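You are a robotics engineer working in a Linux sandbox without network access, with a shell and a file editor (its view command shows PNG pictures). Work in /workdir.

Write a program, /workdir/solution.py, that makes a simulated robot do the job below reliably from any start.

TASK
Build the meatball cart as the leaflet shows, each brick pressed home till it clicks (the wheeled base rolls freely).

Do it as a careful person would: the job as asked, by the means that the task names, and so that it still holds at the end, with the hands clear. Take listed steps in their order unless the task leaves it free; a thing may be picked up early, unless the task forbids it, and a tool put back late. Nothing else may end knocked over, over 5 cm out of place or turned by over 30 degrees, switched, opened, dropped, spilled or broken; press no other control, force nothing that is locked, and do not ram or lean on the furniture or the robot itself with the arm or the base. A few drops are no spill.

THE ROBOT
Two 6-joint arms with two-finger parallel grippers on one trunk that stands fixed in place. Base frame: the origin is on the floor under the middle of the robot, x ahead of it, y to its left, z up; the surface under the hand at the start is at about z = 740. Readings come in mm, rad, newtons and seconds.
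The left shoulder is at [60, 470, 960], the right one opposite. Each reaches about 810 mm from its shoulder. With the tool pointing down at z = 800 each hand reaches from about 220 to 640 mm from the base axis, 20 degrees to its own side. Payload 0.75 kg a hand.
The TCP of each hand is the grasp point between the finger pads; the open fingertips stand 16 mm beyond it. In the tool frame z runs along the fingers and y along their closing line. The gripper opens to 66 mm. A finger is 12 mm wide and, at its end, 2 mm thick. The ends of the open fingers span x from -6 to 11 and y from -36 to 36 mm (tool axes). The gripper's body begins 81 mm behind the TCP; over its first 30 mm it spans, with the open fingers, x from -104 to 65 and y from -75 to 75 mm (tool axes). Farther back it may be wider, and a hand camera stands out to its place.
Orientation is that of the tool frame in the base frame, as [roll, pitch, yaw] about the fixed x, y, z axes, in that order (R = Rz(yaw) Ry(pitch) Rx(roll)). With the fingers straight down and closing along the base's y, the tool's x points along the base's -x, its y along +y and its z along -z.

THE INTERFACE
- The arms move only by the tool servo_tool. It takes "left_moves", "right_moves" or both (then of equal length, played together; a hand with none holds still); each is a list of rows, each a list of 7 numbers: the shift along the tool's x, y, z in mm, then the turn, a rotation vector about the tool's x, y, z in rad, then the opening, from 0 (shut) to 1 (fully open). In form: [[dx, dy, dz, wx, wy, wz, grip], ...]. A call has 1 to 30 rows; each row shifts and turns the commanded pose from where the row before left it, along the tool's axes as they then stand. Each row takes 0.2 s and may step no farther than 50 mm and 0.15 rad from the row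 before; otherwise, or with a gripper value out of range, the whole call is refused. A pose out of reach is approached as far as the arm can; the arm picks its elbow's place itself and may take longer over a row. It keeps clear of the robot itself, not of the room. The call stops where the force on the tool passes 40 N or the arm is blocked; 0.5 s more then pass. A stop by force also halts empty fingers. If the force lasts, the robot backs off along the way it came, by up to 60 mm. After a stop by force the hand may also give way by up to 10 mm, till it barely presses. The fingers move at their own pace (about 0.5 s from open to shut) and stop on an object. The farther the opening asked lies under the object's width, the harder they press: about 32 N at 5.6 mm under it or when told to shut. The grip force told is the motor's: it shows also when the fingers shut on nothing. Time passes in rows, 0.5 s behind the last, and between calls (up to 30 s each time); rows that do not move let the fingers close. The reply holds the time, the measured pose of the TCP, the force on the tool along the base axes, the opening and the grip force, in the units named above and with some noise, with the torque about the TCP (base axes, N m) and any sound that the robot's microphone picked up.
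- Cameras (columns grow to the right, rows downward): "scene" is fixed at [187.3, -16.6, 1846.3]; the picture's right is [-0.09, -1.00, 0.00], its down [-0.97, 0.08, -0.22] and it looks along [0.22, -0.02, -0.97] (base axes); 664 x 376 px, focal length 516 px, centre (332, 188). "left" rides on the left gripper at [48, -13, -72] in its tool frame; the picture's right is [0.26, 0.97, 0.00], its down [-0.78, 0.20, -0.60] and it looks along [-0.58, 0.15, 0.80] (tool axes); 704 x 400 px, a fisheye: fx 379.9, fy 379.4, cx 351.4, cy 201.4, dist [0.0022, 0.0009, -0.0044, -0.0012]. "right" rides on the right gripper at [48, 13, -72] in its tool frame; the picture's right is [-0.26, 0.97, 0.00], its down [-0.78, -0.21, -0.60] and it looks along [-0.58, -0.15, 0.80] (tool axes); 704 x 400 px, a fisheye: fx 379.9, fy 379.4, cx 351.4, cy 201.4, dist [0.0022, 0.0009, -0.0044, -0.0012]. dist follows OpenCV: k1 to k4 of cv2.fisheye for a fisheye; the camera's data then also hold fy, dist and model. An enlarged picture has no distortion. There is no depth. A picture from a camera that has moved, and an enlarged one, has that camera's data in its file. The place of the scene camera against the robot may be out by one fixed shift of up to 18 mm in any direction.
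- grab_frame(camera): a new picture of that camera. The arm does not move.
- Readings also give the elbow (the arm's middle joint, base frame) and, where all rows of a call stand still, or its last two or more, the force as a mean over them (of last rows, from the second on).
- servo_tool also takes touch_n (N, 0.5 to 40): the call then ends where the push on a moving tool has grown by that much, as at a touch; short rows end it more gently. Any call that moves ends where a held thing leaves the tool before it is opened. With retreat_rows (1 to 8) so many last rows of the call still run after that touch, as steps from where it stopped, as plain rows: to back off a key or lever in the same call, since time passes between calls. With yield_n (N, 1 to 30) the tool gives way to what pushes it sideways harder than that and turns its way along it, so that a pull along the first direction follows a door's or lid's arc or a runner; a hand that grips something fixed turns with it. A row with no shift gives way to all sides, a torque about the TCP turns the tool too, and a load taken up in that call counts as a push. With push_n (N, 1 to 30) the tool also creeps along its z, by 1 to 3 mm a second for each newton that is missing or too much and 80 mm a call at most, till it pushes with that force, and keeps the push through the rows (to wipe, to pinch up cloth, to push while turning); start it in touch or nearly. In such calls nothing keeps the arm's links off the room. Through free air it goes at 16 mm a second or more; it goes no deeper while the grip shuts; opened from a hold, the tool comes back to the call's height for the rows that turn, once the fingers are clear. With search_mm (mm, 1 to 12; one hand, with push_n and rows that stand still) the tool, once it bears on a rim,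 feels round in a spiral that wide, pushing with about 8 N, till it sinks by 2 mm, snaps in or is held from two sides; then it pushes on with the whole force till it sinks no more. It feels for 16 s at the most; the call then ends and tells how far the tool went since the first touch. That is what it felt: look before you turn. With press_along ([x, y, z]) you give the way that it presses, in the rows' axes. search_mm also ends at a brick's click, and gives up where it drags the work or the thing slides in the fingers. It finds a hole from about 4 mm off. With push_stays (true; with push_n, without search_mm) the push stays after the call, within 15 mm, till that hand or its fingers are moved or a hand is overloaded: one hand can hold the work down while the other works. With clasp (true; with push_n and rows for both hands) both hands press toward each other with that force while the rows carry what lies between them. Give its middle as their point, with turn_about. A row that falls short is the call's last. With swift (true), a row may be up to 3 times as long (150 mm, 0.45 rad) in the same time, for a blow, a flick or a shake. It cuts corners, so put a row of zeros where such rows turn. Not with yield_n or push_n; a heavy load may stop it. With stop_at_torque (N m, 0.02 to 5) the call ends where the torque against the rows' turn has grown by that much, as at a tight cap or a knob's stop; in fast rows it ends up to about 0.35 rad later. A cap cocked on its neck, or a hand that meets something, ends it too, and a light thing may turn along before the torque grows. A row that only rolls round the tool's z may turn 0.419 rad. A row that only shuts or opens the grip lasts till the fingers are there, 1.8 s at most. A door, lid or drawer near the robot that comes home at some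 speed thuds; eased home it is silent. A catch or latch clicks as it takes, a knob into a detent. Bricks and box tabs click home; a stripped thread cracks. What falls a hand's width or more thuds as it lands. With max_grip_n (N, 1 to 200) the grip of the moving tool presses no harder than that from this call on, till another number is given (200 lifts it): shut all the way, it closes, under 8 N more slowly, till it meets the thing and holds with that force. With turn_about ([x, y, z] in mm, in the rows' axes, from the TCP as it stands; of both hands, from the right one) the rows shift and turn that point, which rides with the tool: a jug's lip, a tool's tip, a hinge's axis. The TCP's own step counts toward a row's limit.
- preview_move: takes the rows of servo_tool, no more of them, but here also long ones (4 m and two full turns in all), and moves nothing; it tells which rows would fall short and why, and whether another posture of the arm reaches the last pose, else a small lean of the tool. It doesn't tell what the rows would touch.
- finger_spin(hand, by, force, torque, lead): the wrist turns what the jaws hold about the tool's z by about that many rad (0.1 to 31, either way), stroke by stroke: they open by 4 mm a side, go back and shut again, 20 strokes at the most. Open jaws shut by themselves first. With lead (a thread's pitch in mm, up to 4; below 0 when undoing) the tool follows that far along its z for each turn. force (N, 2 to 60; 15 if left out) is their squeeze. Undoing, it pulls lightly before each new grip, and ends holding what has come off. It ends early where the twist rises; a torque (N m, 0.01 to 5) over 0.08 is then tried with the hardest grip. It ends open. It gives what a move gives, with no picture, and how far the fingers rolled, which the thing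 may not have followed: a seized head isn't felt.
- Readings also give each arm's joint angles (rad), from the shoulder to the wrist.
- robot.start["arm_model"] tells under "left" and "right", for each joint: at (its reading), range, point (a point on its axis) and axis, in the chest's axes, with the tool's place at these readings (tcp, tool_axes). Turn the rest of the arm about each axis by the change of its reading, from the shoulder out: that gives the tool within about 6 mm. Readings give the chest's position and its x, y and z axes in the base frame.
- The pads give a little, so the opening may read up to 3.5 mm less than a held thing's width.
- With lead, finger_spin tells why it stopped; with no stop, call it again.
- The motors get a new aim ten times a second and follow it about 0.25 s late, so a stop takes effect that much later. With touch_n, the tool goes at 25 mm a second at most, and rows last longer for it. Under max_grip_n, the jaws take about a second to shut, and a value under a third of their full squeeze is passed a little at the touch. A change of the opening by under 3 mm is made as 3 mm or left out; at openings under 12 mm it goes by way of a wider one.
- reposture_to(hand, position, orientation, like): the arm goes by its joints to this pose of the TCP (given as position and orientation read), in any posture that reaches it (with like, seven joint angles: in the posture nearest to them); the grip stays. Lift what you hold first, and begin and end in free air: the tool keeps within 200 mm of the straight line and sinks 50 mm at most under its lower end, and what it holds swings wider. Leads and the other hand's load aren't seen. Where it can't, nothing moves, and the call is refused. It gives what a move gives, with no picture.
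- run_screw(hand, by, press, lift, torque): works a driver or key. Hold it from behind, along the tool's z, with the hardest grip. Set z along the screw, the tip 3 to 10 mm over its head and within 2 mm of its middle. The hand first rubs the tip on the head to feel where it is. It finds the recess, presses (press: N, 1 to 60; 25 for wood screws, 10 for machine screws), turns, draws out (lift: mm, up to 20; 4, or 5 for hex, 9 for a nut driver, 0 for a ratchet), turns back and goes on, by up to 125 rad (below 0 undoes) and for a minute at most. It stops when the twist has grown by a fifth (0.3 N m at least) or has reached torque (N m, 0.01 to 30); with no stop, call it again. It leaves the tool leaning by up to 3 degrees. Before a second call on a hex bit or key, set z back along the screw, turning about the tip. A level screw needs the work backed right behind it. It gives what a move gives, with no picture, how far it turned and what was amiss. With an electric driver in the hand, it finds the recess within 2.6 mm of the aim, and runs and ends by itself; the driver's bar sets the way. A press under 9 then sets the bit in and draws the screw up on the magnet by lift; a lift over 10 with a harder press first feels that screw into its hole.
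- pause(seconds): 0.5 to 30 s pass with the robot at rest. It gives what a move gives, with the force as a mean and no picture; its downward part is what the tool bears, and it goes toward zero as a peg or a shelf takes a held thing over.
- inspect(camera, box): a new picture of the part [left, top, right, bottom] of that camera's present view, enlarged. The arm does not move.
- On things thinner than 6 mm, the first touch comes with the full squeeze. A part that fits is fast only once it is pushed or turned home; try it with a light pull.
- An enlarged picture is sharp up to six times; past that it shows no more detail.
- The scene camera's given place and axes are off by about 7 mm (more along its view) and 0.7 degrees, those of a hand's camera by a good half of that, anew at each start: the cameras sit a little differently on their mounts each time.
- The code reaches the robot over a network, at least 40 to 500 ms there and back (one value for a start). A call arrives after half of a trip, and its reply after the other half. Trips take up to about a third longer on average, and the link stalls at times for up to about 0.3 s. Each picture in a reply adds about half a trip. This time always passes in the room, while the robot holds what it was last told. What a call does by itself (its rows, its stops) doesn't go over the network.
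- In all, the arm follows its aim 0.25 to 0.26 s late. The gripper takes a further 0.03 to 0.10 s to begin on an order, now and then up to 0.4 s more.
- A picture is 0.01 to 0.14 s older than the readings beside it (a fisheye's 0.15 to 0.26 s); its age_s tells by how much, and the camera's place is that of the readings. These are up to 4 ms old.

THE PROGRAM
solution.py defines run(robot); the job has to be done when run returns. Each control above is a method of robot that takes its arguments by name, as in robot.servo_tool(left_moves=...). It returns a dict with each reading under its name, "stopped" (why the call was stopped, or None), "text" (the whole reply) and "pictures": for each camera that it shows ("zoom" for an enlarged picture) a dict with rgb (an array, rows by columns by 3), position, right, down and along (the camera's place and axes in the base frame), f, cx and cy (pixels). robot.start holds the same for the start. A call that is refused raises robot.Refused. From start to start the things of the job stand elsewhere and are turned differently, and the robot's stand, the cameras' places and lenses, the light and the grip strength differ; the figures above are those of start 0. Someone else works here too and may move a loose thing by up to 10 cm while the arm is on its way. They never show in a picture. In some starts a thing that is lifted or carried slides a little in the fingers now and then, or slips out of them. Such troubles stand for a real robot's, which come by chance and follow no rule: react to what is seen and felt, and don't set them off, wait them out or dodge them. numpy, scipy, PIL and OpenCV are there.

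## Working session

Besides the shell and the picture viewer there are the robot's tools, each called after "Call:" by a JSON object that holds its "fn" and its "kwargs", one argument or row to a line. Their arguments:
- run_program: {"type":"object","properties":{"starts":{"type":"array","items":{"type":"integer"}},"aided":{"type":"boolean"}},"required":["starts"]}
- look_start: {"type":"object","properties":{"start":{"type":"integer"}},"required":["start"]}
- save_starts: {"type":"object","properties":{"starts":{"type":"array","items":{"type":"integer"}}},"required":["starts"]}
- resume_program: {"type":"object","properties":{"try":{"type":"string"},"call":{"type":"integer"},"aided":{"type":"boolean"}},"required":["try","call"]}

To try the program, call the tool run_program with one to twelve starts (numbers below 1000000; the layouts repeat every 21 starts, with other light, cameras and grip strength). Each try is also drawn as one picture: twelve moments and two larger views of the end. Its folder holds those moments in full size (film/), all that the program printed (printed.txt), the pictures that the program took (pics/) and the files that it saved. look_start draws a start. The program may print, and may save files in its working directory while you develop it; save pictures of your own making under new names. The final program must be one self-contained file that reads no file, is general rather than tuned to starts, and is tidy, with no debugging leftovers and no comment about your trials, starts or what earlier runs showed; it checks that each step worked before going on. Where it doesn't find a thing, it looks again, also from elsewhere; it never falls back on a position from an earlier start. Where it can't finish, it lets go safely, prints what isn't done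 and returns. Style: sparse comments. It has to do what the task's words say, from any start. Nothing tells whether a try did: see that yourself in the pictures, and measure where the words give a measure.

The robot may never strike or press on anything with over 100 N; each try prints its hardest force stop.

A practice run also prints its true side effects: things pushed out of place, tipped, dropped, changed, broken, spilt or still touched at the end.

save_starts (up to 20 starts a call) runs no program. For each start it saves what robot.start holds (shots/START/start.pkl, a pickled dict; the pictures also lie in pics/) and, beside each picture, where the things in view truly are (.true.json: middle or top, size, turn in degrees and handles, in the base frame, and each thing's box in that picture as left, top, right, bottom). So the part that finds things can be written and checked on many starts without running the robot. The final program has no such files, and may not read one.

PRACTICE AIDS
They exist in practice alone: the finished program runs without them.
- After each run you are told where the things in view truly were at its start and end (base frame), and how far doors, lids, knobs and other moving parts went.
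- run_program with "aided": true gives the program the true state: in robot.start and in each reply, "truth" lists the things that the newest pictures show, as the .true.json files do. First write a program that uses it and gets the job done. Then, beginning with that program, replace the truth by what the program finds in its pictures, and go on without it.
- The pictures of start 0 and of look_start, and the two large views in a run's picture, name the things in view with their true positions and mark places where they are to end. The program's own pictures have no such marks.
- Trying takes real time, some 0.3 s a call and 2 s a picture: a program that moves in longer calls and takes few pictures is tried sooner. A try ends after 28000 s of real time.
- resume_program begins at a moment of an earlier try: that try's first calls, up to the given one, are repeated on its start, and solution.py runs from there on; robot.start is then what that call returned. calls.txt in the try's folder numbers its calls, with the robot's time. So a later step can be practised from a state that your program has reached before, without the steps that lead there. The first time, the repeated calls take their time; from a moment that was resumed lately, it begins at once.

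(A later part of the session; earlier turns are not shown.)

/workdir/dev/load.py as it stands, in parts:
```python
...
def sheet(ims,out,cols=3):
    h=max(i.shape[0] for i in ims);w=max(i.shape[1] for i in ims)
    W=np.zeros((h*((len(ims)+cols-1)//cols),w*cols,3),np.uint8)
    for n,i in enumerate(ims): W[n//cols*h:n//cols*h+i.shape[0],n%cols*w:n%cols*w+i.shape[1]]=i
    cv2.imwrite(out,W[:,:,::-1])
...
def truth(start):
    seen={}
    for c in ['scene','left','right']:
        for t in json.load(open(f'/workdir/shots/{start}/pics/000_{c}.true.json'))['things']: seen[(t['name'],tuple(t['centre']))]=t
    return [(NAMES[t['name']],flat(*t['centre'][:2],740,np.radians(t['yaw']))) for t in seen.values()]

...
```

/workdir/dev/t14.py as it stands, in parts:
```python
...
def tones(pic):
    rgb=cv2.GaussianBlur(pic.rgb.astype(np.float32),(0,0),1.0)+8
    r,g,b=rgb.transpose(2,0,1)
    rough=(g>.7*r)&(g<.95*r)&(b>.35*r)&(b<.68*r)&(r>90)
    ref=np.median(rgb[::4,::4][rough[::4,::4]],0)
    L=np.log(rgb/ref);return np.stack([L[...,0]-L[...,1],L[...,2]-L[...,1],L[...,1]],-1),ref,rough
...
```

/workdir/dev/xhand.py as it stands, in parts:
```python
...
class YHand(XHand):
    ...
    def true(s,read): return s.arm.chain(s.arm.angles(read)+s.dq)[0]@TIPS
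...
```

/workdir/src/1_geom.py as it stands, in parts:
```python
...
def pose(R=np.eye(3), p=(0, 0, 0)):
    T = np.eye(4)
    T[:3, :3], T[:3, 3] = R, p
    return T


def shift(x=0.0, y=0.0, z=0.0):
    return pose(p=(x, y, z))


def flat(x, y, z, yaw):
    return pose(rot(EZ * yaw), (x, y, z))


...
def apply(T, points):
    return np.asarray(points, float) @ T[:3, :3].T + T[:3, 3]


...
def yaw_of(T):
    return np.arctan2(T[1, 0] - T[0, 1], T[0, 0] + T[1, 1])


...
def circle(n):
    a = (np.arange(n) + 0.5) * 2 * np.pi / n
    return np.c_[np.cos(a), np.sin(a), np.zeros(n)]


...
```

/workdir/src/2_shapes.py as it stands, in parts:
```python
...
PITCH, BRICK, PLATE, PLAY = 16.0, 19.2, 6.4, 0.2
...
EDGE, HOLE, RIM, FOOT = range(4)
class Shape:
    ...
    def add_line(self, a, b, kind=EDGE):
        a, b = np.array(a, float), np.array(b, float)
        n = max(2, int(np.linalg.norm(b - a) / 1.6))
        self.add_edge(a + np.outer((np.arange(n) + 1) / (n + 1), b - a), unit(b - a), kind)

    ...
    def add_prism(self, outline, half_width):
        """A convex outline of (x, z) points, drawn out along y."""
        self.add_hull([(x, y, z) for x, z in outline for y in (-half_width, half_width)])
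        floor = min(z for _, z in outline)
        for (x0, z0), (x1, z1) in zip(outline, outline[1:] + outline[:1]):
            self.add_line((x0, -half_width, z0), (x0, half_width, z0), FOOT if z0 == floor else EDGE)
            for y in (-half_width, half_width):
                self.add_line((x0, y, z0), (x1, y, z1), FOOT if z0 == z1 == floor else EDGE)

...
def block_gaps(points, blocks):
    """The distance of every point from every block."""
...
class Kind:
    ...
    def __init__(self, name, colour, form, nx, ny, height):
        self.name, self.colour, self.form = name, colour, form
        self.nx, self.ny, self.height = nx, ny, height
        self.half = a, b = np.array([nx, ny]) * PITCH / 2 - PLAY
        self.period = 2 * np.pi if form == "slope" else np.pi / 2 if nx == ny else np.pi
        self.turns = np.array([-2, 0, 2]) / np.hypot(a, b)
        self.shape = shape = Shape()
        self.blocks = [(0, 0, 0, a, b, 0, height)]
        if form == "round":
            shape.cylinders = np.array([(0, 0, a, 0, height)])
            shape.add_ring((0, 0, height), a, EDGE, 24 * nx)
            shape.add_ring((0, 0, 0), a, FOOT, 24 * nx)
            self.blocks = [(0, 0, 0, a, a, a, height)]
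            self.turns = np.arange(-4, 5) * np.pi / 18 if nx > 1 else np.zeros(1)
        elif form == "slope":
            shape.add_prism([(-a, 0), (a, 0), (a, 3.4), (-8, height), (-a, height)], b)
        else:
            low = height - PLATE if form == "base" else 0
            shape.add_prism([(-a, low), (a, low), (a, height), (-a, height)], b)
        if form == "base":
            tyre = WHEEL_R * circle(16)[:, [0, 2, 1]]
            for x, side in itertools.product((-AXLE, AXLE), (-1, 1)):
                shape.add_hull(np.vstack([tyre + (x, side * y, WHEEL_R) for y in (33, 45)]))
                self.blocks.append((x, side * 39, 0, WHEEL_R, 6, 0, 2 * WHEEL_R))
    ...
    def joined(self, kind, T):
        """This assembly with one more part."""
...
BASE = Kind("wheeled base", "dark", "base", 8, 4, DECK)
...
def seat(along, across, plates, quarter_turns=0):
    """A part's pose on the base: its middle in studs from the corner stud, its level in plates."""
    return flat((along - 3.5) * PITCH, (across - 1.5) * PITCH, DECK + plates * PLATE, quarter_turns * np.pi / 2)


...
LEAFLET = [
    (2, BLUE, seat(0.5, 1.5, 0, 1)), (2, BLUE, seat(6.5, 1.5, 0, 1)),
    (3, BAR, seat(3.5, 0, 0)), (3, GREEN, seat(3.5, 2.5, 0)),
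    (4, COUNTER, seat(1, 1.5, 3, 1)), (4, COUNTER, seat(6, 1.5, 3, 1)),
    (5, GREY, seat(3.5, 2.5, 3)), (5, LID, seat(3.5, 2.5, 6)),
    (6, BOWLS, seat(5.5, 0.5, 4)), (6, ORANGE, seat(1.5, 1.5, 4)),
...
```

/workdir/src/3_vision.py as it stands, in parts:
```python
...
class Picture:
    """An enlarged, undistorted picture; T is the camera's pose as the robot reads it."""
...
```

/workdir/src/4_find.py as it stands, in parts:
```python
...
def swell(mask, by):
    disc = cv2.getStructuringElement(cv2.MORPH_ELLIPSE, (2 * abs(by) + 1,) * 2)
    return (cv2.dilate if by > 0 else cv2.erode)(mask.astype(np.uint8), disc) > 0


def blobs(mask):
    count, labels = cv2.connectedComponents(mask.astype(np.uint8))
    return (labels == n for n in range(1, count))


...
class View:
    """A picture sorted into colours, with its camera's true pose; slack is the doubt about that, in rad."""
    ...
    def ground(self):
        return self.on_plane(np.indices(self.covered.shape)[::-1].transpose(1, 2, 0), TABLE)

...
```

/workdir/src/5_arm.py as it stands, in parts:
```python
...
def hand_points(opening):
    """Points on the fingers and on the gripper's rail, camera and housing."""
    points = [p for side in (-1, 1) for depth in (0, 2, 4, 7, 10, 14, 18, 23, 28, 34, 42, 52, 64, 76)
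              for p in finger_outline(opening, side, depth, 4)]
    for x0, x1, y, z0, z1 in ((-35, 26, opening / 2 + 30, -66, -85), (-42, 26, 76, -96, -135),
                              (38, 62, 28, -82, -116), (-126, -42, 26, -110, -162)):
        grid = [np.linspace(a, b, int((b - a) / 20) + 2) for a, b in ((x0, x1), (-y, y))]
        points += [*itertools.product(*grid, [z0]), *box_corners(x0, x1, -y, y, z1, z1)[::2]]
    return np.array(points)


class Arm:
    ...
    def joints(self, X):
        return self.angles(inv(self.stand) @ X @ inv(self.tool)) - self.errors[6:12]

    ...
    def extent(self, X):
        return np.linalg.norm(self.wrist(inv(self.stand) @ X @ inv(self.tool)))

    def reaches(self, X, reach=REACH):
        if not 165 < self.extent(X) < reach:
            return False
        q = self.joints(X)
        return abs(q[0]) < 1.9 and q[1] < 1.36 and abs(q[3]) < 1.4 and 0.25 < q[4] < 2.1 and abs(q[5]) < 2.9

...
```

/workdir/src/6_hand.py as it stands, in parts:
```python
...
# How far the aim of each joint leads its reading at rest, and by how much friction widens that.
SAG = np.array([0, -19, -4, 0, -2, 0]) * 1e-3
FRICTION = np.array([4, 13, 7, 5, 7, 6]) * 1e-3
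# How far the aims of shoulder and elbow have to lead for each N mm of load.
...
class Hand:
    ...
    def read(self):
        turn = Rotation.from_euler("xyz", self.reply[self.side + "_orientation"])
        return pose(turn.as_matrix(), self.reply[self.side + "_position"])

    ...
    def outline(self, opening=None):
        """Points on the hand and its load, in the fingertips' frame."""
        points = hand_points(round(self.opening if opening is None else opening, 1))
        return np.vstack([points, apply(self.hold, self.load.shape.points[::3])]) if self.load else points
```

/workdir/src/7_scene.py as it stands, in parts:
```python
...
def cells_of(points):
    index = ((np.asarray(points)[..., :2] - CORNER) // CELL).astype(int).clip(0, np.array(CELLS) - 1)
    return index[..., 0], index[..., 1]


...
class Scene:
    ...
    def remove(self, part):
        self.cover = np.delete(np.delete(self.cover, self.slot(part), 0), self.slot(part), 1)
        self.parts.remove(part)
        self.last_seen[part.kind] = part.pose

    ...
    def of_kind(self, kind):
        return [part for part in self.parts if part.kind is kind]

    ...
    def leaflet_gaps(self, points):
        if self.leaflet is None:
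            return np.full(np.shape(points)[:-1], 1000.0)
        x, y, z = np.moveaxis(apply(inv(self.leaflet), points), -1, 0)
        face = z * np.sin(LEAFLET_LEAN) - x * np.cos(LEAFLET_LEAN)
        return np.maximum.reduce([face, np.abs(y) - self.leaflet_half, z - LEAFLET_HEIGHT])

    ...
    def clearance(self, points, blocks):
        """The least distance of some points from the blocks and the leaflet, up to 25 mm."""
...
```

View /workdir/start0/pics/000_scene.png

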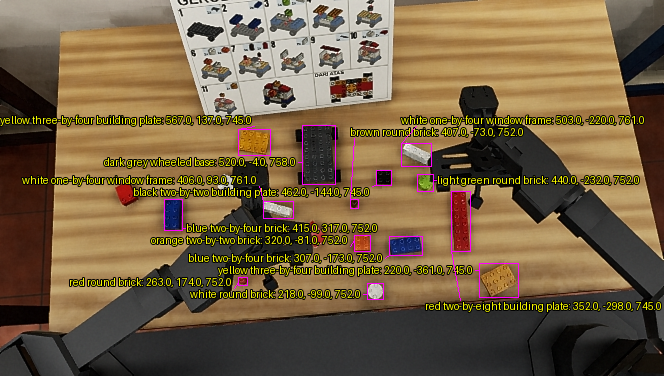

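```bash
cd /workdir; cat runs/009_start18/solution.py | head -120; cat dev/xhand.py | head -150
```

```text
exec(open('/workdir/dev/load.py').read()); exec(open('/workdir/dev/xhand.py').read())
def run(robot):
    try: main(robot)
    finally: save_log(fingers={h.side:h.fingers for h in H})
H=[]
def main(robot):
    L,R=YHand(robot,'left'),YHand(robot,'right');H.extend([L,R])
    L.dq=np.array([12,-5,7,-51,-19,68])*1e-3
    tr=truth(18)
    R.travel(R.arm.from_polar([-.2,380,0,0,0,0]))
    h=L;h.calibrate(h.pic(tag='fingers'));h.sync(h.aim)
    B=tr[0][1];W=tr[2][1];k=BLUE
    X=h.best(W,grasps(6))
    h.travel(h.told(shift(z=120)@X),still=0)
    h.go(h.told(shift(z=35)@X),still=3,grip=50/66)
    pic=h.pic(tag='pre');W=h.cam(pic)@h.find(pic,k.shape,W).T
    X=h.best(W,grasps(6))
    h.rel(X,step=12);h.creep(X,tol=.8,quiet=True)
    h.play([h.aim],grip=0);h.say('shut')
    Hd=inv(h.tips)@W
    h.go(shift(z=70)@h.aim,still=1,step=30);h.say('lift')
    pic=h.pic(tag='lift');Hd=h.inhand(pic,k,Hd);Hd=h.inhand(pic,k,Hd);h.held=k,Hd
    def target(B):
        return h.best(B,[cell(.5,1.5,0,a)@inv(Hd) for a in (np.pi/2,-np.pi/2)])
    X=target(B)
    h.travel(h.told(shift(z=70)@X),still=0)
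    h.go(h.told(shift(z=30)@X),still=3)
    pic=h.pic(tag='base');B=h.cam(pic)@h.find(pic,BASE.shape,B,top=DECK,span=10).T
    def look(tag):
        h.play([h.aim])
        pic=h.pic(tag=tag);B2=h.cam(pic)@h.find(pic,BASE.shape,B,top=DECK,span=4,zs=(0,),ya=(0,)).T;H2=h.inhand(pic,k,Hd)
        d=twist(inv(B2@cell(.5,1.5,0,0))@h.cam(pic)@h.fingers@H2);print(' * brick on base',d[:3],np.degrees(d[3:]),h.force)
        return B2
    X=target(B);h.rel(shift(z=8)@X,step=10,still=2)
    for off in [(0,1.3),(1.3,0),(0,.9),(.9,0),(0,.5),(0,0),(0,0)]:
        print('=== offset',off)
        B=look('hover');X=target(B@shift(*off))
        h.creep(shift(z=5.4)@X,ztol=.7,quiet=off!=(0,1.3))
        for n in range(5):
            J=h.jac();h.nudge(-J[2]*np.array([0,1/230,1/200,0,0,0])*1e-3*2.0);print('      miss',h.miss(X),h.force,[l for l in h.r['text'].split('\n') if not l.startswith(('left','right','chest','time'))])
        B=look('touch')
        if h.miss(X)[2]>-3.2: break
        h.go(shift(z=22)@h.aim,still=1);X=target(B);h.rel(shift(z=8)@X,step=10,still=1)
    for n in range(12):
        J=h.jac();h.nudge(-J[2]*np.array([0,1/230,1/200,0,0,0])*1e-3*2.0);print('      miss',h.miss(X),h.force,[l for l in h.r['text'].split('\n') if not l.startswith(('left','right','chest','time'))])
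        if h.force[2]>32: break
    look('pushed')
    h.go(shift(z=3)@h.read);h.play([h.aim],grip=45/66);h.say('open');h.held=None
    h.go(shift(z=50)@h.aim,still=2,step=20)
    pic=h.pic(tag='after')
def rows_between(A,B,step=45,turn=0.14):
    w=rotvec(A[:3,:3].T@B[:3,:3]);d=B[:3,3]-A[:3,3]
    n=int(max(1,np.ceil(np.linalg.norm(d)/step),np.ceil(np.linalg.norm(w)/turn)))
    return [pose(A[:3,:3]@rot(w*t),A[:3,3]+d*t) for t in np.arange(1,n+1)/n]
LOG=[]
class XHand:
    def __init__(s,robot,side):
        s.robot,s.side=robot,side;s.r=robot.start
        st=robot.start if 'arm_model' in robot.start else pickle.load(open('/workdir/shots/0/start.pkl','rb'))
        s.arm=Arm(st['arm_model'][side],np.array(st['chest position']))
        s.aim=s.read;s.grip=min(1,s.r[side+'_opening']/66);s.fingers=None;s.C=[];s.fix=np.eye(4)
    @property
    def read(s): return pose(Rotation.from_euler('xyz',s.r[s.side+'_orientation']).as_matrix(),s.r[s.side+'_position'])
    @property
    def opening(s): return s.r[s.side+'_opening']
    @property
    def force(s): return np.array(s.r[s.side+'_contact_force'])
    def play(s,Ts,grip=None,**k):
        if grip is not None: s.grip=grip
        rows=[]
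        for T in Ts:
            rows.append([float(x) for x in [*twist(inv(s.aim)@T),s.grip]]);s.aim=T
        for i in range(0,len(rows),30):
            s.r=s.robot.servo_tool(**{s.side+'_moves':rows[i:i+30]},**k)
            if s.r['stopped']: print('STOP',s.r['stopped']);break
        if s.r['stopped'] or 'push_n' in k: s.aim=s.read
        LOG.append(dict(kind='move',h=s.side,cmd=s.aim.copy(),opt=k,r={a:b for a,b in s.r.items() if a!='pictures'}))
        extra={a:b for a,b in s.r.items() if not a.startswith(('left','right','chest')) and a not in('text','time','truth','pictures','stopped')}
        if extra: print('   EXTRA',extra)
        return s.r
    def go(s,T,still=0,step=45,**k): return s.play(rows_between(s.aim,T,step)+[T]*still,**k)
    def travel(s,T,still=1,**k):
        a,b=s.arm.polar(s.aim),s.arm.polar(T);n=1
        while True:
            Ts=[s.arm.from_polar(a+(b-a)*t) for t in np.arange(n+1)/n]
            d=np.array([twist(inv(A)@B) for A,B in zip(Ts,Ts[1:])])
            if np.linalg.norm(d[:,:3],axis=1).max()<46 and np.linalg.norm(d[:,3:],axis=1).max()<.145: break
            n+=1
        return s.play(Ts[1:]+[T]*still,**k)
    def err(s,T):
        X=s.read;return np.r_[T[:3,3]-X[:3,3],np.degrees(rotvec(T[:3,:3]@X[:3,:3].T))]
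    def settle(s,T,tol=(.5,.5,.8,.4,.4,.3),n=6,gain=1.0):
        for i in range(n):
            e=s.err(T);print('   settle',i,e)
            if (np.abs(e)<tol).all(): break
            dq=s.arm.angles(T)-s.arm.angles(s.read)
            s.go(s.arm.chain(s.arm.angles(s.aim)+gain*dq)[0])
    def pic(s,box=(150,0,550,400),tag=''):
        p=s.robot.inspect(camera=s.side,box=list(box))['pictures']['zoom']
        LOG.append(dict(kind='pic',h=s.side,tag=tag,pic=p,r={a:b for a,b in s.r.items() if a!='pictures'}))
        P=Picture(p);s.C.append(twist(inv(s.read)@P.T));P.read=P.T@inv(from_twist(np.mean(s.C,0)));P.opening=s.opening
        return P
    def calibrate(s,pic):
        T0=inv(pic.T)@s.read@TIPS;S=finger_shape(s.opening);e=(S.points,S.tangents,S.kinds)
        S.planes=[]
        g=np.arange(-13.5,13.6,1.5)
        H=np.array([T0@shift(x,y,z) for x in g for y in g for z in g]);sc=score_poses(pic,e,H,3.0)
        f=max((refine(pic,S,H[i],prior=T0,sigma=(9,9,9,.01,.01,.01),reach=(2,1.6,1,.6,.4)) for i in np.argsort(-sc)[:5]),key=lambda f:f.support)
        s.fingers=f.T;print('fingers',f.support,twist(inv(T0)@f.T))
    def cam(s,pic): return s.fix@pic.read@TIPS@inv(s.fingers)
    def block(s,pic): return [(finger_shape(pic.opening),s.fingers,0.6)]
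    def find(s,pic,shape,W,span=20,zs=(-10,0,10),ya=(-.08,-.04,0,.04,.08),extra=(),top=20,step=2):
        T=inv(s.cam(pic))@W;bl=s.block(pic)+list(extra)
        e=visible_edges(pic,shape,T,bl);ray=unit(inv(T)[:3,3]-[0,0,top]);g=np.arange(-span,span+.1,step)
        H=np.array([T@flat(x+ray[0]*z,y+ray[1]*z,ray[2]*z,a) for x in g for y in g for z in zs for a in ya])
        sc=score_poses(pic,e,H,3.0,150)
        fits=[refine(pic,shape,H[i],bl,prior=H[i],sigma=(9,9,9,.05,.05,.1),reach=(2.5,2,1.6,1,.6,.4)) for i in np.argsort(-sc)[:5]]
        f=max(fits,key=lambda f:f.count);LOG[-1].setdefault('fits',[]).append((f.T,f.support,f.cover))
        print('   find',round(f.support,2),f.count,(s.cam(pic)@f.T)[:3,3],np.degrees(rotvec((s.cam(pic)@f.T)[:3,:3]@W[:3,:3].T)))
        return f
def save_log(**k): pickle.dump(dict(log=LOG,**k),open('log.pkl','wb'))
NAMES={'dark grey wheeled base':BASE,'blue two-by-four brick':BLUE,'white one-by-four brick':BAR,'light green round brick':GREEN,'yellow three-by-four building plate':COUNTER,'grey round brick':GREY,'black two-by-two building plate':LID,'orange two-by-two brick':ORANGE,'white round brick':BOWLS,'red round brick':CHILLI,'brown round brick':SOY,'white one-by-four window frame':WINDOW,'red two-by-eight building plate':ROOF,'red two-by-three sloped brick':SLOPE}
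def truth(start):
    seen={}
    for c in ['scene','left','right']:
        for t in json.load(open(f'/workdir/shots/{start}/pics/000_{c}.true.json'))['things']: seen[(t['name'],tuple(t['centre']))]=t
    return [(NAMES[t['name']],flat(*t['centre'][:2],740,np.radians(t['yaw']))) for t in seen.values()]
class YHand(XHand):
    dq=np.zeros(6);held=None
    def true(s,read): return s.arm.chain(s.arm.angles(read)+s.dq)[0]@TIPS
    def told(s,X): return s.arm.chain(s.arm.angles(X@inv(TIPS))-s.dq)[0]
    @property
    def tips(s): return s.true(s.read)
    def cam(s,pic): return s.true(pic.read)@inv(s.fingers)
    def block(s,pic):
        b=[(finger_shape(pic.opening),s.fingers,0.6)]
        if s.held: b.append((s.held[0].shape,s.fingers@s.held[1],0.6))
        return b
    def rel(s,X,**k):
        dq=s.arm.angles(s.told(X))-s.arm.angles(s.read)
        return s.go(s.arm.chain(s.arm.angles(s.aim)+dq)[0],**k)
    def miss(s,X):
        Y=s.tips;return np.r_[X[:3,3]-Y[:3,3],np.degrees(rotvec(X[:3,:3]@Y[:3,:3].T))]
    def fine(s,X,tol=(.4,.4,.8,.5,.5,.4),n=6,gain=1.0):
        for i in range(n):
            e=s.miss(X);print('   fine',i,e,s.force)
            if (np.abs(e)<tol).all(): break
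            dq=s.arm.angles(s.told(X))-s.arm.angles(s.read)
            s.go(s.arm.chain(s.arm.angles(s.aim)+gain*dq)[0])
    def best(s,W,Gs):
        return min((W@G for G in Gs),key=lambda X:abs(s.arm.angles(X)[5]))
    def inhand(s,pic,kind,H):
        T=s.fingers@H;bl=[(finger_shape(pic.opening),s.fingers,0.6)]
        f=refine(pic,kind.shape,T,bl,sigma=(3,3,3,.05,.05,.05),reach=(3,2.5,2,1.6,1,.6,.4))
        H2=inv(s.fingers)@f.T;d=twist(inv(H)@H2);print('   inhand',round(f.support,2),f.count,d[:3],np.degrees(d[3:]))
        LOG[-1].setdefault('held',(kind.name,f.T));return H2
    def say(s,tag=''):
        r=s.r;print(tag,'t',r['time'],'stop',r['stopped'],'F',s.force,'open',s.opening,'grip',r[s.side+'_grip_force'],'|',[l for l in r['text'].split('\n') if not l.startswith(('left','right','chest','time'))])
def grasps(z,turns=(0,np.pi)): return [flat(0,0,z,a)@pose(DOWN) for a in turns]
def cell(i,j,z,yaw=0): return flat((i-3.5)*16,(j-1.5)*16,DECK+z,yaw)
def _sync(s,T):
    s.r=s.robot.reposture_to(hand=s.side,position=T[:3,3].tolist(),orientation=Rotation.from_matrix(T[:3,:3]).as_euler('xyz').tolist());s.aim=T
def _nudge(s,dq,**k):
    s.play([s.arm.chain(s.arm.angles(s.aim)+dq)[0]]*k.pop('n',1),**k)
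def _jac(s):
    X,ax,pl=s.arm.chain(s.arm.angles(s.read)+s.dq);p=(X@TIPS)[:3,3]
    return np.vstack([np.cross(ax,p-pl).T,ax.T])
def _creep(s,X,tol=.35,ztol=1.0,n=25,gain=.7,quiet=False):
    for i in range(n):
        e=s.miss(X)
        if not quiet: print('   creep',i,e)
        if np.hypot(*e[:2])<tol and abs(e[2])<ztol and np.abs(e[3:]).max()<.6: break
        e[3:]=np.radians(e[3:]);w=np.array([1,1,.5,25,25,60.])
        J=s.jac()*w[:,None];dq=np.linalg.solve(J.T@J+np.eye(6)*15**2,J.T@(e*w))
        s.nudge(gain*dq)
    print('   crept',i,s.miss(X))
YHand.sync=_sync;YHand.nudge=_nudge;YHand.jac=_jac;YHand.creep=_creep
```

```bash
cd /workdir; cat runs/009_start18/printed.txt | grep -v creep | head -90; python3 - <<'E'
import json
t=json.load(open('shots/0/pics/000_scene.true.json'))
print({k:v for k,v in t.items() if k!='things'}); print(t['things'][:3])
E
```

```text
fingers 0.9959450308574594 [ 1.81 -2.94 -1.09 -0.   -0.01  0.01]
   find 0.91 204 [455.37 451.74 741.55] [-0.21  0.07  0.61]
   crept 10 [ 0.53 -0.12 -0.16  0.02  0.04 -0.29]
shut t 17.9 stop None F [ 9.5 -1.3 -0.9] open 30.4 grip 32.8 | []
lift t 19.2 stop None F [ 1.3 -0.1 -8.4] open 30.4 grip 32.8 | []
   inhand 0.87 190 [0.46 0.64 1.02] [ 0.06 -0.15  0.09]
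   inhand 0.87 190 [ 0.  0. -0.] [ 0.01 -0.    0.  ]
   find 0.76 96 [407.18 155.54 740.25] [-0.25  0.83  0.77]
=== offset (0, 1.3)
   find 0.61 52 [407.28 155.75 740.71] [-0.11  0.03  0.07]
   inhand 0.85 187 [-0.05  0.05  0.12] [0.34 0.41 0.23]
 * brick on base [ 0.03 -1.21  6.48] [ 0.2   0.7  89.73] [-2.6  2.   3.2]
   crept 6 [ 0.12  0.2   0.16  0.01 -0.16 -0.02]
      miss [ 0.93  1.2  -5.23 -0.01 -0.12 -0.14] [-0.8  0.   3.4] []
      miss [ 0.98  1.05 -4.02 -0.21 -0.24 -0.13] [-7.1  5.7  6.6] []
      miss [ 0.88  1.15 -3.92 -0.21 -0.25 -0.13] [ 2.  -1.5  8. ] []
      miss [ 0.56  1.76 -3.23  0.06  0.04 -0.04] [ 3.  -2.  10.4] []
      miss [ 0.81  1.37 -3.15  0.   -0.16 -0.03] [ 1.9 -0.1 13.1] []
   find 0.73 60 [407.78 154.72 740.94] [-0.17 -0.09 -0.08]
   inhand 0.86 188 [-0.03  0.05  0.13] [0.38 0.31 0.21]
 * brick on base [0.03 0.   3.34] [ 0.09  0.88 90.32] [ 0.2 -0.9 14.2]
      miss [ 0.81  1.37 -3.15  0.   -0.16 -0.03] [-3.6  3.2 13.6] []
      miss [ 0.95  0.96 -2.84 -0.09 -0.25 -0.03] [-2.   2.3 15.5] []
      miss [ 1.07  0.34 -1.94 -0.18 -0.34 -0.03] [ 0.5 -0.3 16.6] []
      miss [ 0.97 -0.05 -1.16 -0.15 -0.44 -0.03] [ 5.9 -4.  19.3] []
      miss [ 0.97 -0.05 -1.16 -0.15 -0.44 -0.03] [ 1.7 -0.3 20.6] []
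      miss [ 1.07 -0.25 -1.16 -0.15 -0.44 -0.03] [ 3.2 -1.5 22.1] []
      miss [ 1.47 -0.89 -0.93 -0.24 -0.35 -0.04] [ 5.3 -3.7 24.9] []
      miss [ 1.71 -1.39 -0.64 -0.31 -0.49  0.02] [-1.8  2.8 26.5] []
   EXTRA {'heard': 'click'}
      miss [ 1.6  -1.9  -0.24 -0.31 -0.48  0.02] [ 6.2 -4.5 30. ] ['heard: click']
      miss [ 1.63 -2.11 -0.13 -0.42 -0.52 -0.03] [ 3.5 -1.  31.6] []
      miss [ 1.63 -2.2  -0.13 -0.42 -0.53 -0.15] [ 4.2 -1.9 35.2] []
   find 0.76 54 [407.46 159.01 740.76] [ 0.78 -0.52  0.47]
   inhand 0.86 186 [ 0.13 -0.08  0.4 ] [-0.09 -0.88  0.22]
 * brick on base [0.2  0.05 0.16] [-0.2   0.22 89.96] [ 4.9 -0.9 35.8]
open t 45.8 stop None F [ 2.  -1.9  4.2] open 45.4 grip 0.1 | []
{'time_s': 0.0}
[{'name': 'dark grey wheeled base', 'centre': [520.0, -4.0, 758.0], 'size': [128.0, 90.0, 36.0], 'yaw': 179.0, 'tilt': 0, 'foot_top_z': [740.0, 776.0], 'box': [302, 125, 335, 184]}, {'name': 'blue two-by-four brick', 'centre': [307.0, -173.0, 752.0], 'size': [64.0, 32.0, 23.0], 'yaw': -87.0, 'tilt': 0, 'foot_top_z': [740.0, 763.0], 'box': [389, 236, 422, 255]}, {'name': 'blue two-by-four brick', 'centre': [415.0, 317.0, 752.0], 'size': [64.0, 32.0, 23.0], 'yaw': -3.0, 'tilt': 0, 'foot_top_z': [740.0, 763.0], 'box': [164, 199, 182, 230]}]
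```

```bash
cd /workdir; python3 - <<'E'
import re
def sub(f,a,b):
    s=open(f).read(); assert s.count(a)==1,(f,a,s.count(a)); open(f,'w').write(s.replace(a,b))
sub('src/6_hand.py',"SAG = np.array([0, -19, -4, 0, -2, 0]) * 1e-3\nFRICTION = np.array([4, 13, 7, 5, 7, 6]) * 1e-3","SAG = np.array([0, -16, -11.5, 0, 4, 0]) * 1e-3\nFRICTION = np.array([2.7, 12, 8, 2.5, 5, 2.5]) * 1e-3")
sub('src/5_arm.py',"for depth in (0, 2, 4, 7, 10, 14, 18, 23, 28, 34, 42, 52, 64, 76)","for depth in (*range(0, 20, 2), 21, 24, 28, 32, 37, 43, 52, 64, 76)")
sub('src/2_shapes.py',"""        self.period = 2 * np.pi if form == "slope" else np.pi / 2 if nx == ny else np.pi
""","""        self.period = np.pi * (2 if form == "slope" else 1 if nx != ny else 1 / 2 if nx > 1 else 1 / 8)
""")
E
python3 - <<'E'
import pickle
s=pickle.load(open('/workdir/shots/0/start.pkl','rb'))
m=s['arm_model']['left']
for k,v in m.items(): print(k,v)
print(s['pictures']['scene'].keys())
E
python3 dev/show.py 012_start0 46,56,58,61,64,66,69,85 zg
```

```text
at [1.05976, 0.30159, 0.0, 1.19939, 0.00052, 1.65754, 1.05523]
range [[-3.05433, 3.05433], [-1.81514, 1.22173], [0.0, 0.0], [0.03491, 3.10669], [-3.05433, 3.05433], [-1.8326, 2.19911], [-3.05433, 3.05433]]
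point [[60.0, 470.0, -48.0], [60.0, 470.0, 0.0], [60.0, 470.0, 0.0], [131.4, 342.7, 268.8], [229.0, 168.7, 282.7], [277.8, 81.6, 289.7], [276.9, 83.2, 184.9]]
axis [[0.0, 0.0, -1.0], [0.8722, 0.4891, 0.0], [0.0, 0.0, 0.0], [0.8722, 0.4891, 0.0], [-0.488, 0.8701, -0.0697], [0.8722, 0.4891, -0.0005], [0.0087, -0.0146, 0.9999]]
slides [False, False, False, False, False, False, False]
tcp [276.1, 84.6, 90.0]
tool_axes [[-1.0, 0.0036, 0.008], [0.0037, 0.9999, 0.0145], [-0.0079, 0.0146, -0.9999]]
dict_keys(['position', 'right', 'down', 'along', 'f', 'cx', 'cy', 'age_s', 'rgb'])
```

View /tmp/s.png

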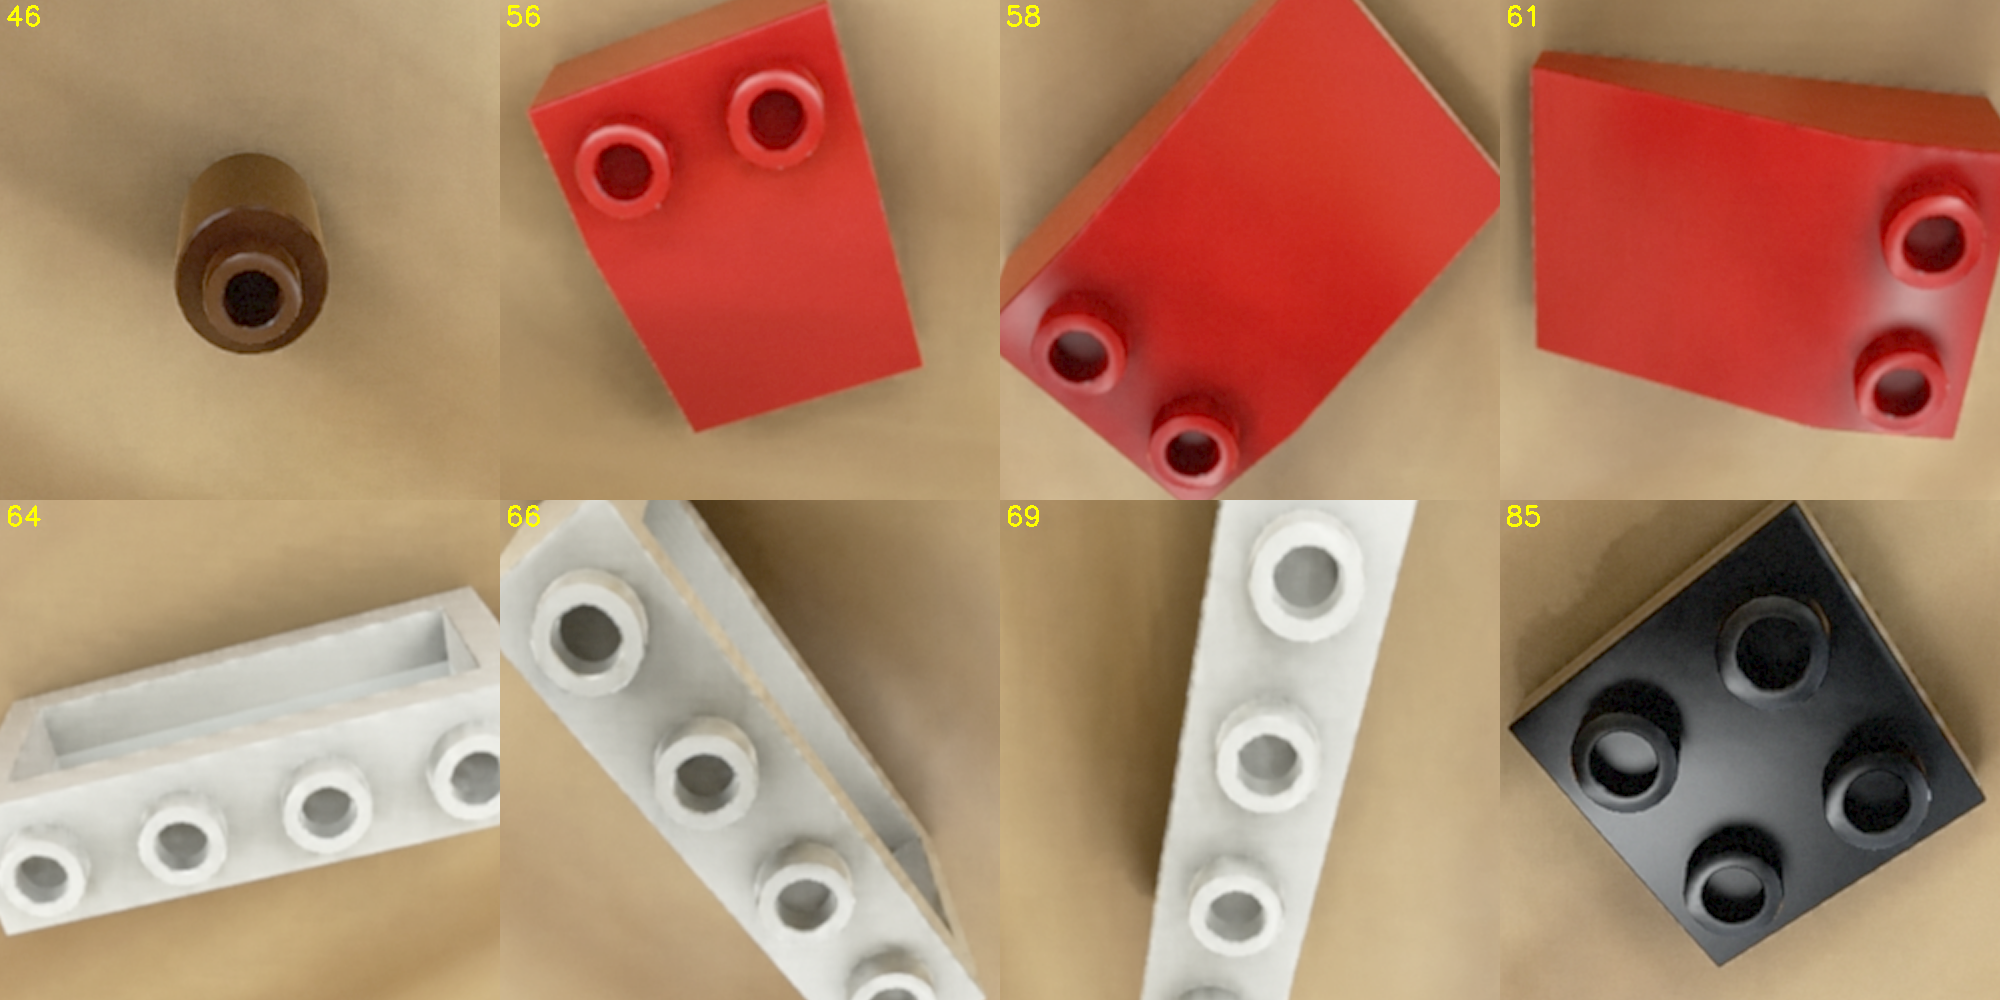

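```bash
cd /workdir; python3 - <<'E'
def sub(f,a,b):
    s=open(f).read(); assert s.count(a)==1,(f,a,s.count(a)); open(f,'w').write(s.replace(a,b))
sub('src/2_shapes.py',"""            self.add_line((x0, -half_width, z0), (x0, half_width, z0), FOOT if z0 == floor else EDGE)
""","""            if abs(x0) == outline[1][0]:
                self.add_line((x0, -half_width, z0), (x0, half_width, z0), FOOT if z0 == floor else EDGE)
""")
sub('src/2_shapes.py',"(a, 3.4), (-8, height)","(a, 3.8), (-8, height)")
E
cat > src/8_plan.py <<'E'


# ---------------------------------------------------------------- choosing grips and places

PUSH_REACH = 540.0
NO_WAY = 1e6


class Grasp:
    """The fingertips' pose in a part's frame, the width between them, and how awkward that is."""

    def __init__(self, T, width, tilt, offset, cost):
        self.pose, self.width, self.tilt, self.offset, self.cost = T, width, tilt, offset, cost


@functools.cache
def grasps(kind):
    found = []
    overlaps = (13, 9.5, 6.5) if kind.height > PLATE and kind is not BASE else (min(7.0, kind.height - 0.8),)
    for yaw in np.arange(0, 6.28, np.pi / 8 if kind.form == "round" else np.pi if kind.form == "slope" else np.pi / 2):
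        length, side = kind.half if abs(np.cos(yaw)) > 0.5 else kind.half[::-1]
        most = 2 if kind.form == "round" else min(20, length - 5)
        for offset, overlap, tilt in itertools.product((0, 2, 4, 6, 12, 20), overlaps, (0, 0.13, 0.28, 0.45, 0.62, 0.76)):
            for offset, tilt in set(itertools.product((-offset, offset), (-tilt, tilt))):
                z = max(kind.height - overlap, 0.8 + 5 * abs(np.sin(tilt)))
                if side < 32 and abs(offset) <= most and (kind.form != "slope" or overlap == 13 and abs(offset) < 6):
                    T = flat(0, 0, 0, yaw) @ shift(offset, 0, z) @ pose(rot(EY * tilt) @ DOWN)
                    cost = 0.3 * abs(offset) + 0.35 * (13 - overlap) + 7 * abs(tilt) + 6 * (side > 30) + 2 * (side > length)
                    found.append(Grasp(T, 2 * side, tilt, offset, cost))
    return sorted(found, key=lambda grasp: grasp.cost)


def turns_of(kind):
    return [flat(0, 0, 0, yaw) for yaw in np.arange(0, 6.28, kind.period)]


class Move:
    """A hand takes a part with some grasp and opening, and brings it to a goal."""

    def __init__(self, cost, hand, part, grasp, opening, goal=None):
        self.cost, self.hand, self.part, self.grasp, self.opening, self.goal = cost, hand, part, grasp, opening, goal


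def best(moves):
    return min((move for move in moves if move.cost < NO_WAY), key=lambda move: move.cost, default=None)


class Planner:
    def __init__(self, scene):
        self.scene = scene

    def room(self, hand, X, opening, blocks):
        """How far the open hand stays from everything at a pose."""
        points = hand_points(round(min(opening, OPEN), 1))
        placed = apply(X, points)
        return min(self.scene.clearance(placed, blocks), placed[points[:, 2] < -20, 2].min() - TABLE - 5)

    def strain(self, hand, X, reach=REACH):
        """A cost for postures near the arm's limits."""
        if not (hand.arm.reaches(X, reach) and hand.arm.reaches(shift(z=45) @ X, STRETCH - 8)):
            return NO_WAY
        q = np.abs(hand.arm.joints(X))
        return max(0, hand.arm.extent(X) - 535) / 15 + 0.3 * q[5] + 8 * max(0, q[5] - 2.7) + q[3]

    def take(self, hand, part, grasp, W=None):
        X, blocks = (part.pose if W is None else W) @ grasp.pose, self.scene.blocks(without=part)
        cost, opening = self.strain(hand, X), None
        if cost < NO_WAY:
            for gap in (7.0, 5.0, 3.5, 2.5):
                opening = min(grasp.width + 2 * gap, OPEN)
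                room = self.room(hand, X, opening, blocks)
                if room > min(gap, 4):
                    break
            cost += 0.4 * (7 - gap) + 2.5 * max(0, 3 - room) + NO_WAY * (room < 0.8)
        return Move(grasp.cost + cost, hand, part, grasp, opening)

    def seat_cost(self, hand, X, width):
        cost = self.strain(hand, X, PUSH_REACH)
        if cost < NO_WAY:
            room = self.room(hand, X, width + 4, self.scene.blocks())
            cost += 2 * max(0, 3.5 - room) + NO_WAY * (room < 1.0)
        return cost

    def seatings(self, hand, cart, kind, place):
        """The grasps with which a part can be pressed on, each with its cost and the part's pose on the cart."""
        found = []
        for grasp in grasps(kind):
            if abs(grasp.tilt) < 0.2 and abs(grasp.offset) < 8 and grasp.width < 60:
                cost, T = min(((self.seat_cost(hand, cart.pose @ place @ turn @ grasp.pose, grasp.width), place @ turn)
                               for turn in turns_of(kind)), key=lambda option: option[0])
                if cost < NO_WAY:
                    found.append((grasp, cost + 20 * abs(grasp.tilt) + 0.3 * abs(grasp.offset), T))
        return sorted(found, key=lambda option: option[0].cost + option[1])

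    def direct(self, hand, part, seatings, W=None):
        """The best way to take a part straight to its seat."""
        chosen = Move(NO_WAY, hand, part, None, None)
        for grasp, cost, T in seatings:
            if grasp.cost + cost > chosen.cost:
                break
            move = self.take(hand, part, grasp, W)
            move.cost, move.goal = move.cost + cost, T
            chosen = best([chosen, move]) or chosen
        return chosen

    def takes(self, part):
        """For each hand and lean of the hand, the best ways to take a part."""
        found = {}
        for hand, grasp in itertools.product(self.scene.hands, grasps(part.kind)):
            key = hand, grasp.tilt
            if key not in found or grasp.cost < found[key].cost:
                move = self.take(hand, part, grasp)
                found[key] = best([move, found.get(key, move)]) or move
        return sorted((move for move in found.values() if move.cost < NO_WAY), key=lambda move: move.cost)

    def free_spots(self, part):
        """Points on the table, with their distances from the table's edge, the leaflet and the other parts."""
        scene = self.scene
        spots = np.array([(x, y, TABLE) for x in range(150, 760, 10) for y in range(-850, 851, 10)], float)
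        spots = spots[scene.inset[cells_of(spots)] > 0]
        bodies = np.array([other.blocks[0] for other in scene.parts if other is not part])
        gaps = block_gaps(spots, bodies) if len(bodies) else np.full((len(spots), 1), 500.0)
        return spots, scene.inset[cells_of(spots)], scene.leaflet_gaps(spots), gaps.min(1)

    def set_down(self, take, spots, costs, yaws, judge, patience=25):
        """Completes a move with the best of some spots that the hand can serve; judge adds a cost for what follows."""
        hand, blocks, chosen = take.hand, self.scene.blocks(without=take.part), None
        near = np.hypot(*(spots[:, :2] - hand.arm.shoulder[:2]).T) < REACH + 25 + 200 * abs(np.sin(take.grasp.tilt))
        for n in np.flatnonzero(near)[np.argsort(costs[near])]:
            if patience < 0 or costs[n] >= NO_WAY or chosen and take.cost + costs[n] + 1.5 > chosen.cost:
                break
            goals = [flat(*spots[n], yaw) for yaw in yaws(spots[n])]
            strains = [self.strain(hand, W @ take.grasp.pose) for W in goals]
            for m in np.argsort(strains)[:3]:
                if strains[m] < NO_WAY and self.room(hand, goals[m] @ take.grasp.pose, take.grasp.width + 10, blocks) > 6:
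                    patience -= 1
                    move = copy.copy(take)
                    move.cost, move.goal = take.cost + costs[n] + strains[m] + judge(goals[m]), goals[m]
                    chosen = best([move, chosen or move])
        return chosen

    def transfer(self, part, builder, cart, seatings):
        """A move that brings a part to where the building hand can take it, or at least nearer."""
        spots, inset, leaflet, gaps = self.free_spots(part)
        size = np.hypot(*part.kind.half) if part.kind.form != "round" else part.kind.half[0]
        radius = np.hypot(*(spots[:, :2] - builder.arm.shoulder[:2]).T)
        costs = (np.maximum(0, radius - 520) / 12 + np.maximum(0, 300 - radius) / 10 + np.maximum(0, 45 - gaps + size) / 5
                 + np.maximum(0, 80 - inset + size) / 12 + np.hypot(*(spots - part.pose[:3, 3])[:, :2].T) / 200
                 + NO_WAY * ((gaps < size + 14) | (inset < size + 20) | (leaflet < size + 30)))
        if cart:
            costs += np.maximum(0, 190 - np.hypot(*(spots - cart.pose[:3, 3])[:, :2].T)) / 8

        def judge(W):
            return min(25.0, self.direct(builder, part, seatings, W).cost - seatings[0][0].cost - seatings[0][1])

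        moves = [self.set_down(take, spots, costs, lambda spot: np.arange(12) * np.pi / 6, judge, 8) for take in self.takes(part)]
        return best(filter(None, moves))

    def site(self, base):
        """A move that brings the base to a roomy place, pointing at the shoulder of the hand that will build."""
        spots, inset, leaflet, gaps = self.free_spots(base)
        moves = []
        for take in self.takes(base):
            shoulder = take.hand.arm.shoulder
            far = sum(np.hypot(*(part.pose[:3, 3] - shoulder)[:2]) > 560 for part in self.scene.parts)
            costs = (0.6 * far + np.abs(np.hypot(*(spots - shoulder)[:, :2].T) - 410).clip(min=20) / 12
                     + np.maximum(0, 150 - gaps) / 10 + np.maximum(0, 150 - inset) / 10 + np.maximum(0, 200 - leaflet) / 12
                     + np.hypot(*(spots - base.pose[:3, 3])[:, :2].T) / 300
                     + NO_WAY * ((gaps < 80) | (inset < 95) | (leaflet < 110)))

            def yaws(spot):
                return np.arctan2(*(spot - shoulder)[1::-1]) + np.array([-0.4, 0.4, np.pi - 0.4, np.pi + 0.4])

            moves.append(self.set_down(take, spots, costs, yaws, lambda W: 0, 4))
        return best(filter(None, moves))
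E
cat > dev/t21.py <<'E'
# offline plan check on the saved starts
import sys
exec(open('/workdir/dev/load.py').read())
class R: pass
def make(start):
    r=R();r.start=pickle.load(open(f'/workdir/shots/{start}/start.pkl','rb'))
    J=Job(r);S=J.scene
    pic=Picture(r.start['pictures']['scene']);v=View(pic,pic.T,0.01,[])
    g=v.ground();wood=np.zeros(CELLS,bool);wood[cells_of(g[swell(v.wood,-2)])]=True
    top=max(blobs(swell(swell(wood,3),-4)),key=np.sum);hull=cv2.convexHull(np.argwhere(top)[:,::-1].astype(np.int32))
    S.inset=cv2.distanceTransform(swell(cv2.fillConvexPoly(np.zeros(CELLS,np.uint8),hull,1),3).astype(np.uint8),cv2.DIST_L2,5)*CELL
    wh=max(blobs(swell(swell(v.colour['white'],3),-3)),key=np.sum);p=g[wh];x=np.percentile(p[:,0],1);q=p[p[:,0]<x+80]
    S.leaflet=flat(x,(q[:,1].min()+q[:,1].max())/2,740,0);S.leaflet_half=220
    for k,W in truth(start): S.add(k,W)
    return J
def draw(J,goals):
    S=J.scene;im=np.zeros((800,1700,3),np.uint8);px=lambda p:(int(850-p[1]),int(900-p[0]))
    im[:]=cv2.resize((S.inset>0).astype(np.uint8)*90,None,fx=5,fy=5,interpolation=0)[::-1,::-1][300:1100,150:1850,None]
    cv2.line(im,px(apply(S.leaflet,[0,-220,0])),px(apply(S.leaflet,[0,220,0])),(255,255,255),5)
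    for h in J.hands: cv2.circle(im,px(h.arm.shoulder),565,(0,200,200),2)
    for k,W,c in goals: cv2.fillPoly(im,[np.array([px(p) for p in apply(W,[(a*k.half[0],b*k.half[1],0) for a,b in((1,1),(1,-1),(-1,-1),(-1,1))])])],c)
    return cv2.resize(im,None,fx=.29,fy=.29,interpolation=cv2.INTER_AREA)
if __name__=='__main__':
  ims=[]
  for start in eval(sys.argv[1]):
    t=time.time();J=make(start);S=J.scene;P=Planner(S);G=[(p.kind,p.pose,(255,255,255)) for p in S.parts]
    if not S.of_kind(BASE): print(start,'no base');continue
    cart=S.of_kind(BASE)[0];m=P.site(cart)
    if not m: print(start,'NO SITE',len(P.takes(cart)),cart.pose[:2,3],np.degrees(yaw_of(cart.pose)));ims.append(draw(J,G));continue
    out=f'{start} {m.hand.side} site {m.goal[:2,3]} c{m.cost:.0f} t{m.grasp.tilt} |';cart.pose=m.goal;B=m.hand;G.append((BASE,m.goal,(255,0,0)))
    for step,kind,T in LEAFLET:
        se=P.seatings(B,cart,kind,T);ps=S.of_kind(kind)
        if not se: out+=' NOSEAT '+kind.name
        elif ps:
          out+=' '
          for _ in range(4):
            m=best(P.direct(B,p,se) for p in ps)
            if m: out+=f'{m.cost:.0f}';S.remove(m.part);break
            m=best(filter(None,(P.transfer(p,B,cart,se) for p in ps)))
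            if not m: out+='STUCK:'+kind.name;break
            out+=m.hand.side[0].upper()+f'{m.cost:.0f}>';m.part.pose=m.goal;G.append((kind,m.goal,(0,255,0)))
        cart.kind=cart.kind.joined(kind,T)
    print(out,f'| {time.time()-t:.0f}s',flush=True);ims.append(draw(J,G))
  sheet(ims,'/tmp/s.png',4)
E
timeout 550 python3 dev/t21.py "range(4)"
```

```text
0 left site [490. 450.] c36 t0.62 | 2 L15>2 2 STUCK:green round brick L19>9 STUCK:yellow 3x4 plate STUCK:grey round brick STUCK:black 2x2 plate 7 13 3 L8>3 2 STUCK:window frame STUCK:red 2x8 plate | 23s
1 NO SITE 5 [601. 329.] -19.0
2 NO SITE 17 [443. -74.] -68.0
3 NO SITE 11 [510. 141.] 10.0
```

View /tmp/s.png

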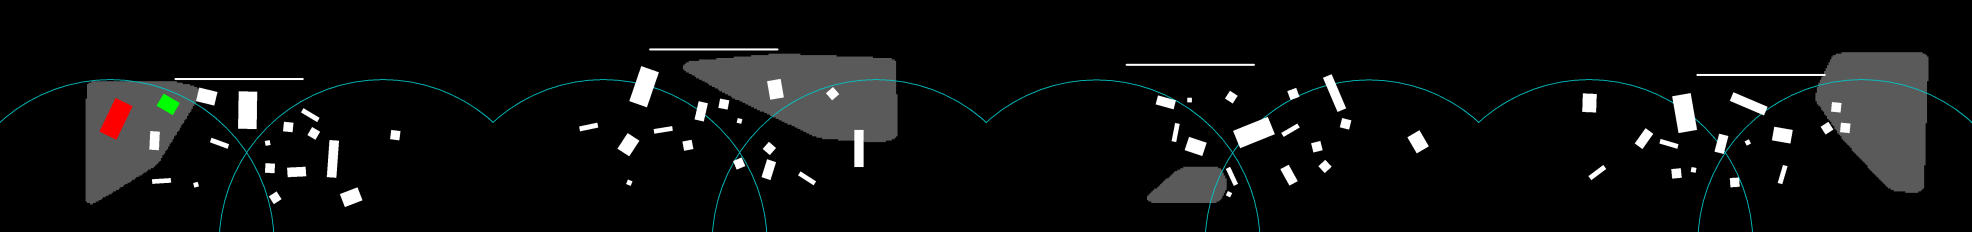

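```bash
cd /workdir; python3 - <<'E'
s=open('dev/t21.py').read()
s=s.replace("top=max(blobs(swell(swell(wood,3),-4)),key=np.sum);","wood[:]=0;wood[cells_of(g[swell(v.colour['wood']&(v.tones[...,2]>-.45),-2)])]=True;top=np.any([b for b in blobs(swell(swell(wood,2),-3)) if b.sum()>250],0);")
open('dev/t21.py','w').write(s)
E
(timeout 570 python3 dev/t21.py "range(0,8)" > /tmp/a.txt; cp /tmp/s.png /tmp/a.png) ; cat /tmp/a.txt
```

```text
0 right site [ 480. -400.] c28 t0.62 | 2 L3>2 L3>1 1 8 L18>9 0 5 1 2 L1>3 3 2 L2>2 3 | 21s
1 left site [520. 420.] c27 t-0.13 | 4 R7>2 2 R6>1 10 R10>8 R4>0 6 L5>1 2 3 L5>3 2 R5>2 R10>3 | 23s
2 right site [ 480. -510.] c21 t0 | 2 L6>2 L5>2 1 8 L8>8 0 10 1 L9>1 L4>3 4 2 2 3 | 20s
3 left site [470. 370.] c24 t0.13 | 2 4 2 R4>1 8 R8>8 R4>0 R7>5 2 2 3 R2>4 2 R4>2 R9>3 | 19s
4 left site [450. 290.] c26 t0.13 | 2 R15>2 2 R4>1 8 R9>8 R3>0 13 5 R5>1 R2>3 4 R3>2 R5>2 R9>3 | 19s
5 left site [370. 160.] c27 t0.28 | 2 2 L8>1 R13>4 8 R16>9 L5>0 L8>5 R19>4 L10>1 3 2 R14>8 R39>L12>3 1 | 26s
6 NO SITE 0 [682. 161.] -76.0
7 NO SITE 0 [581.  93.] -95.0
```

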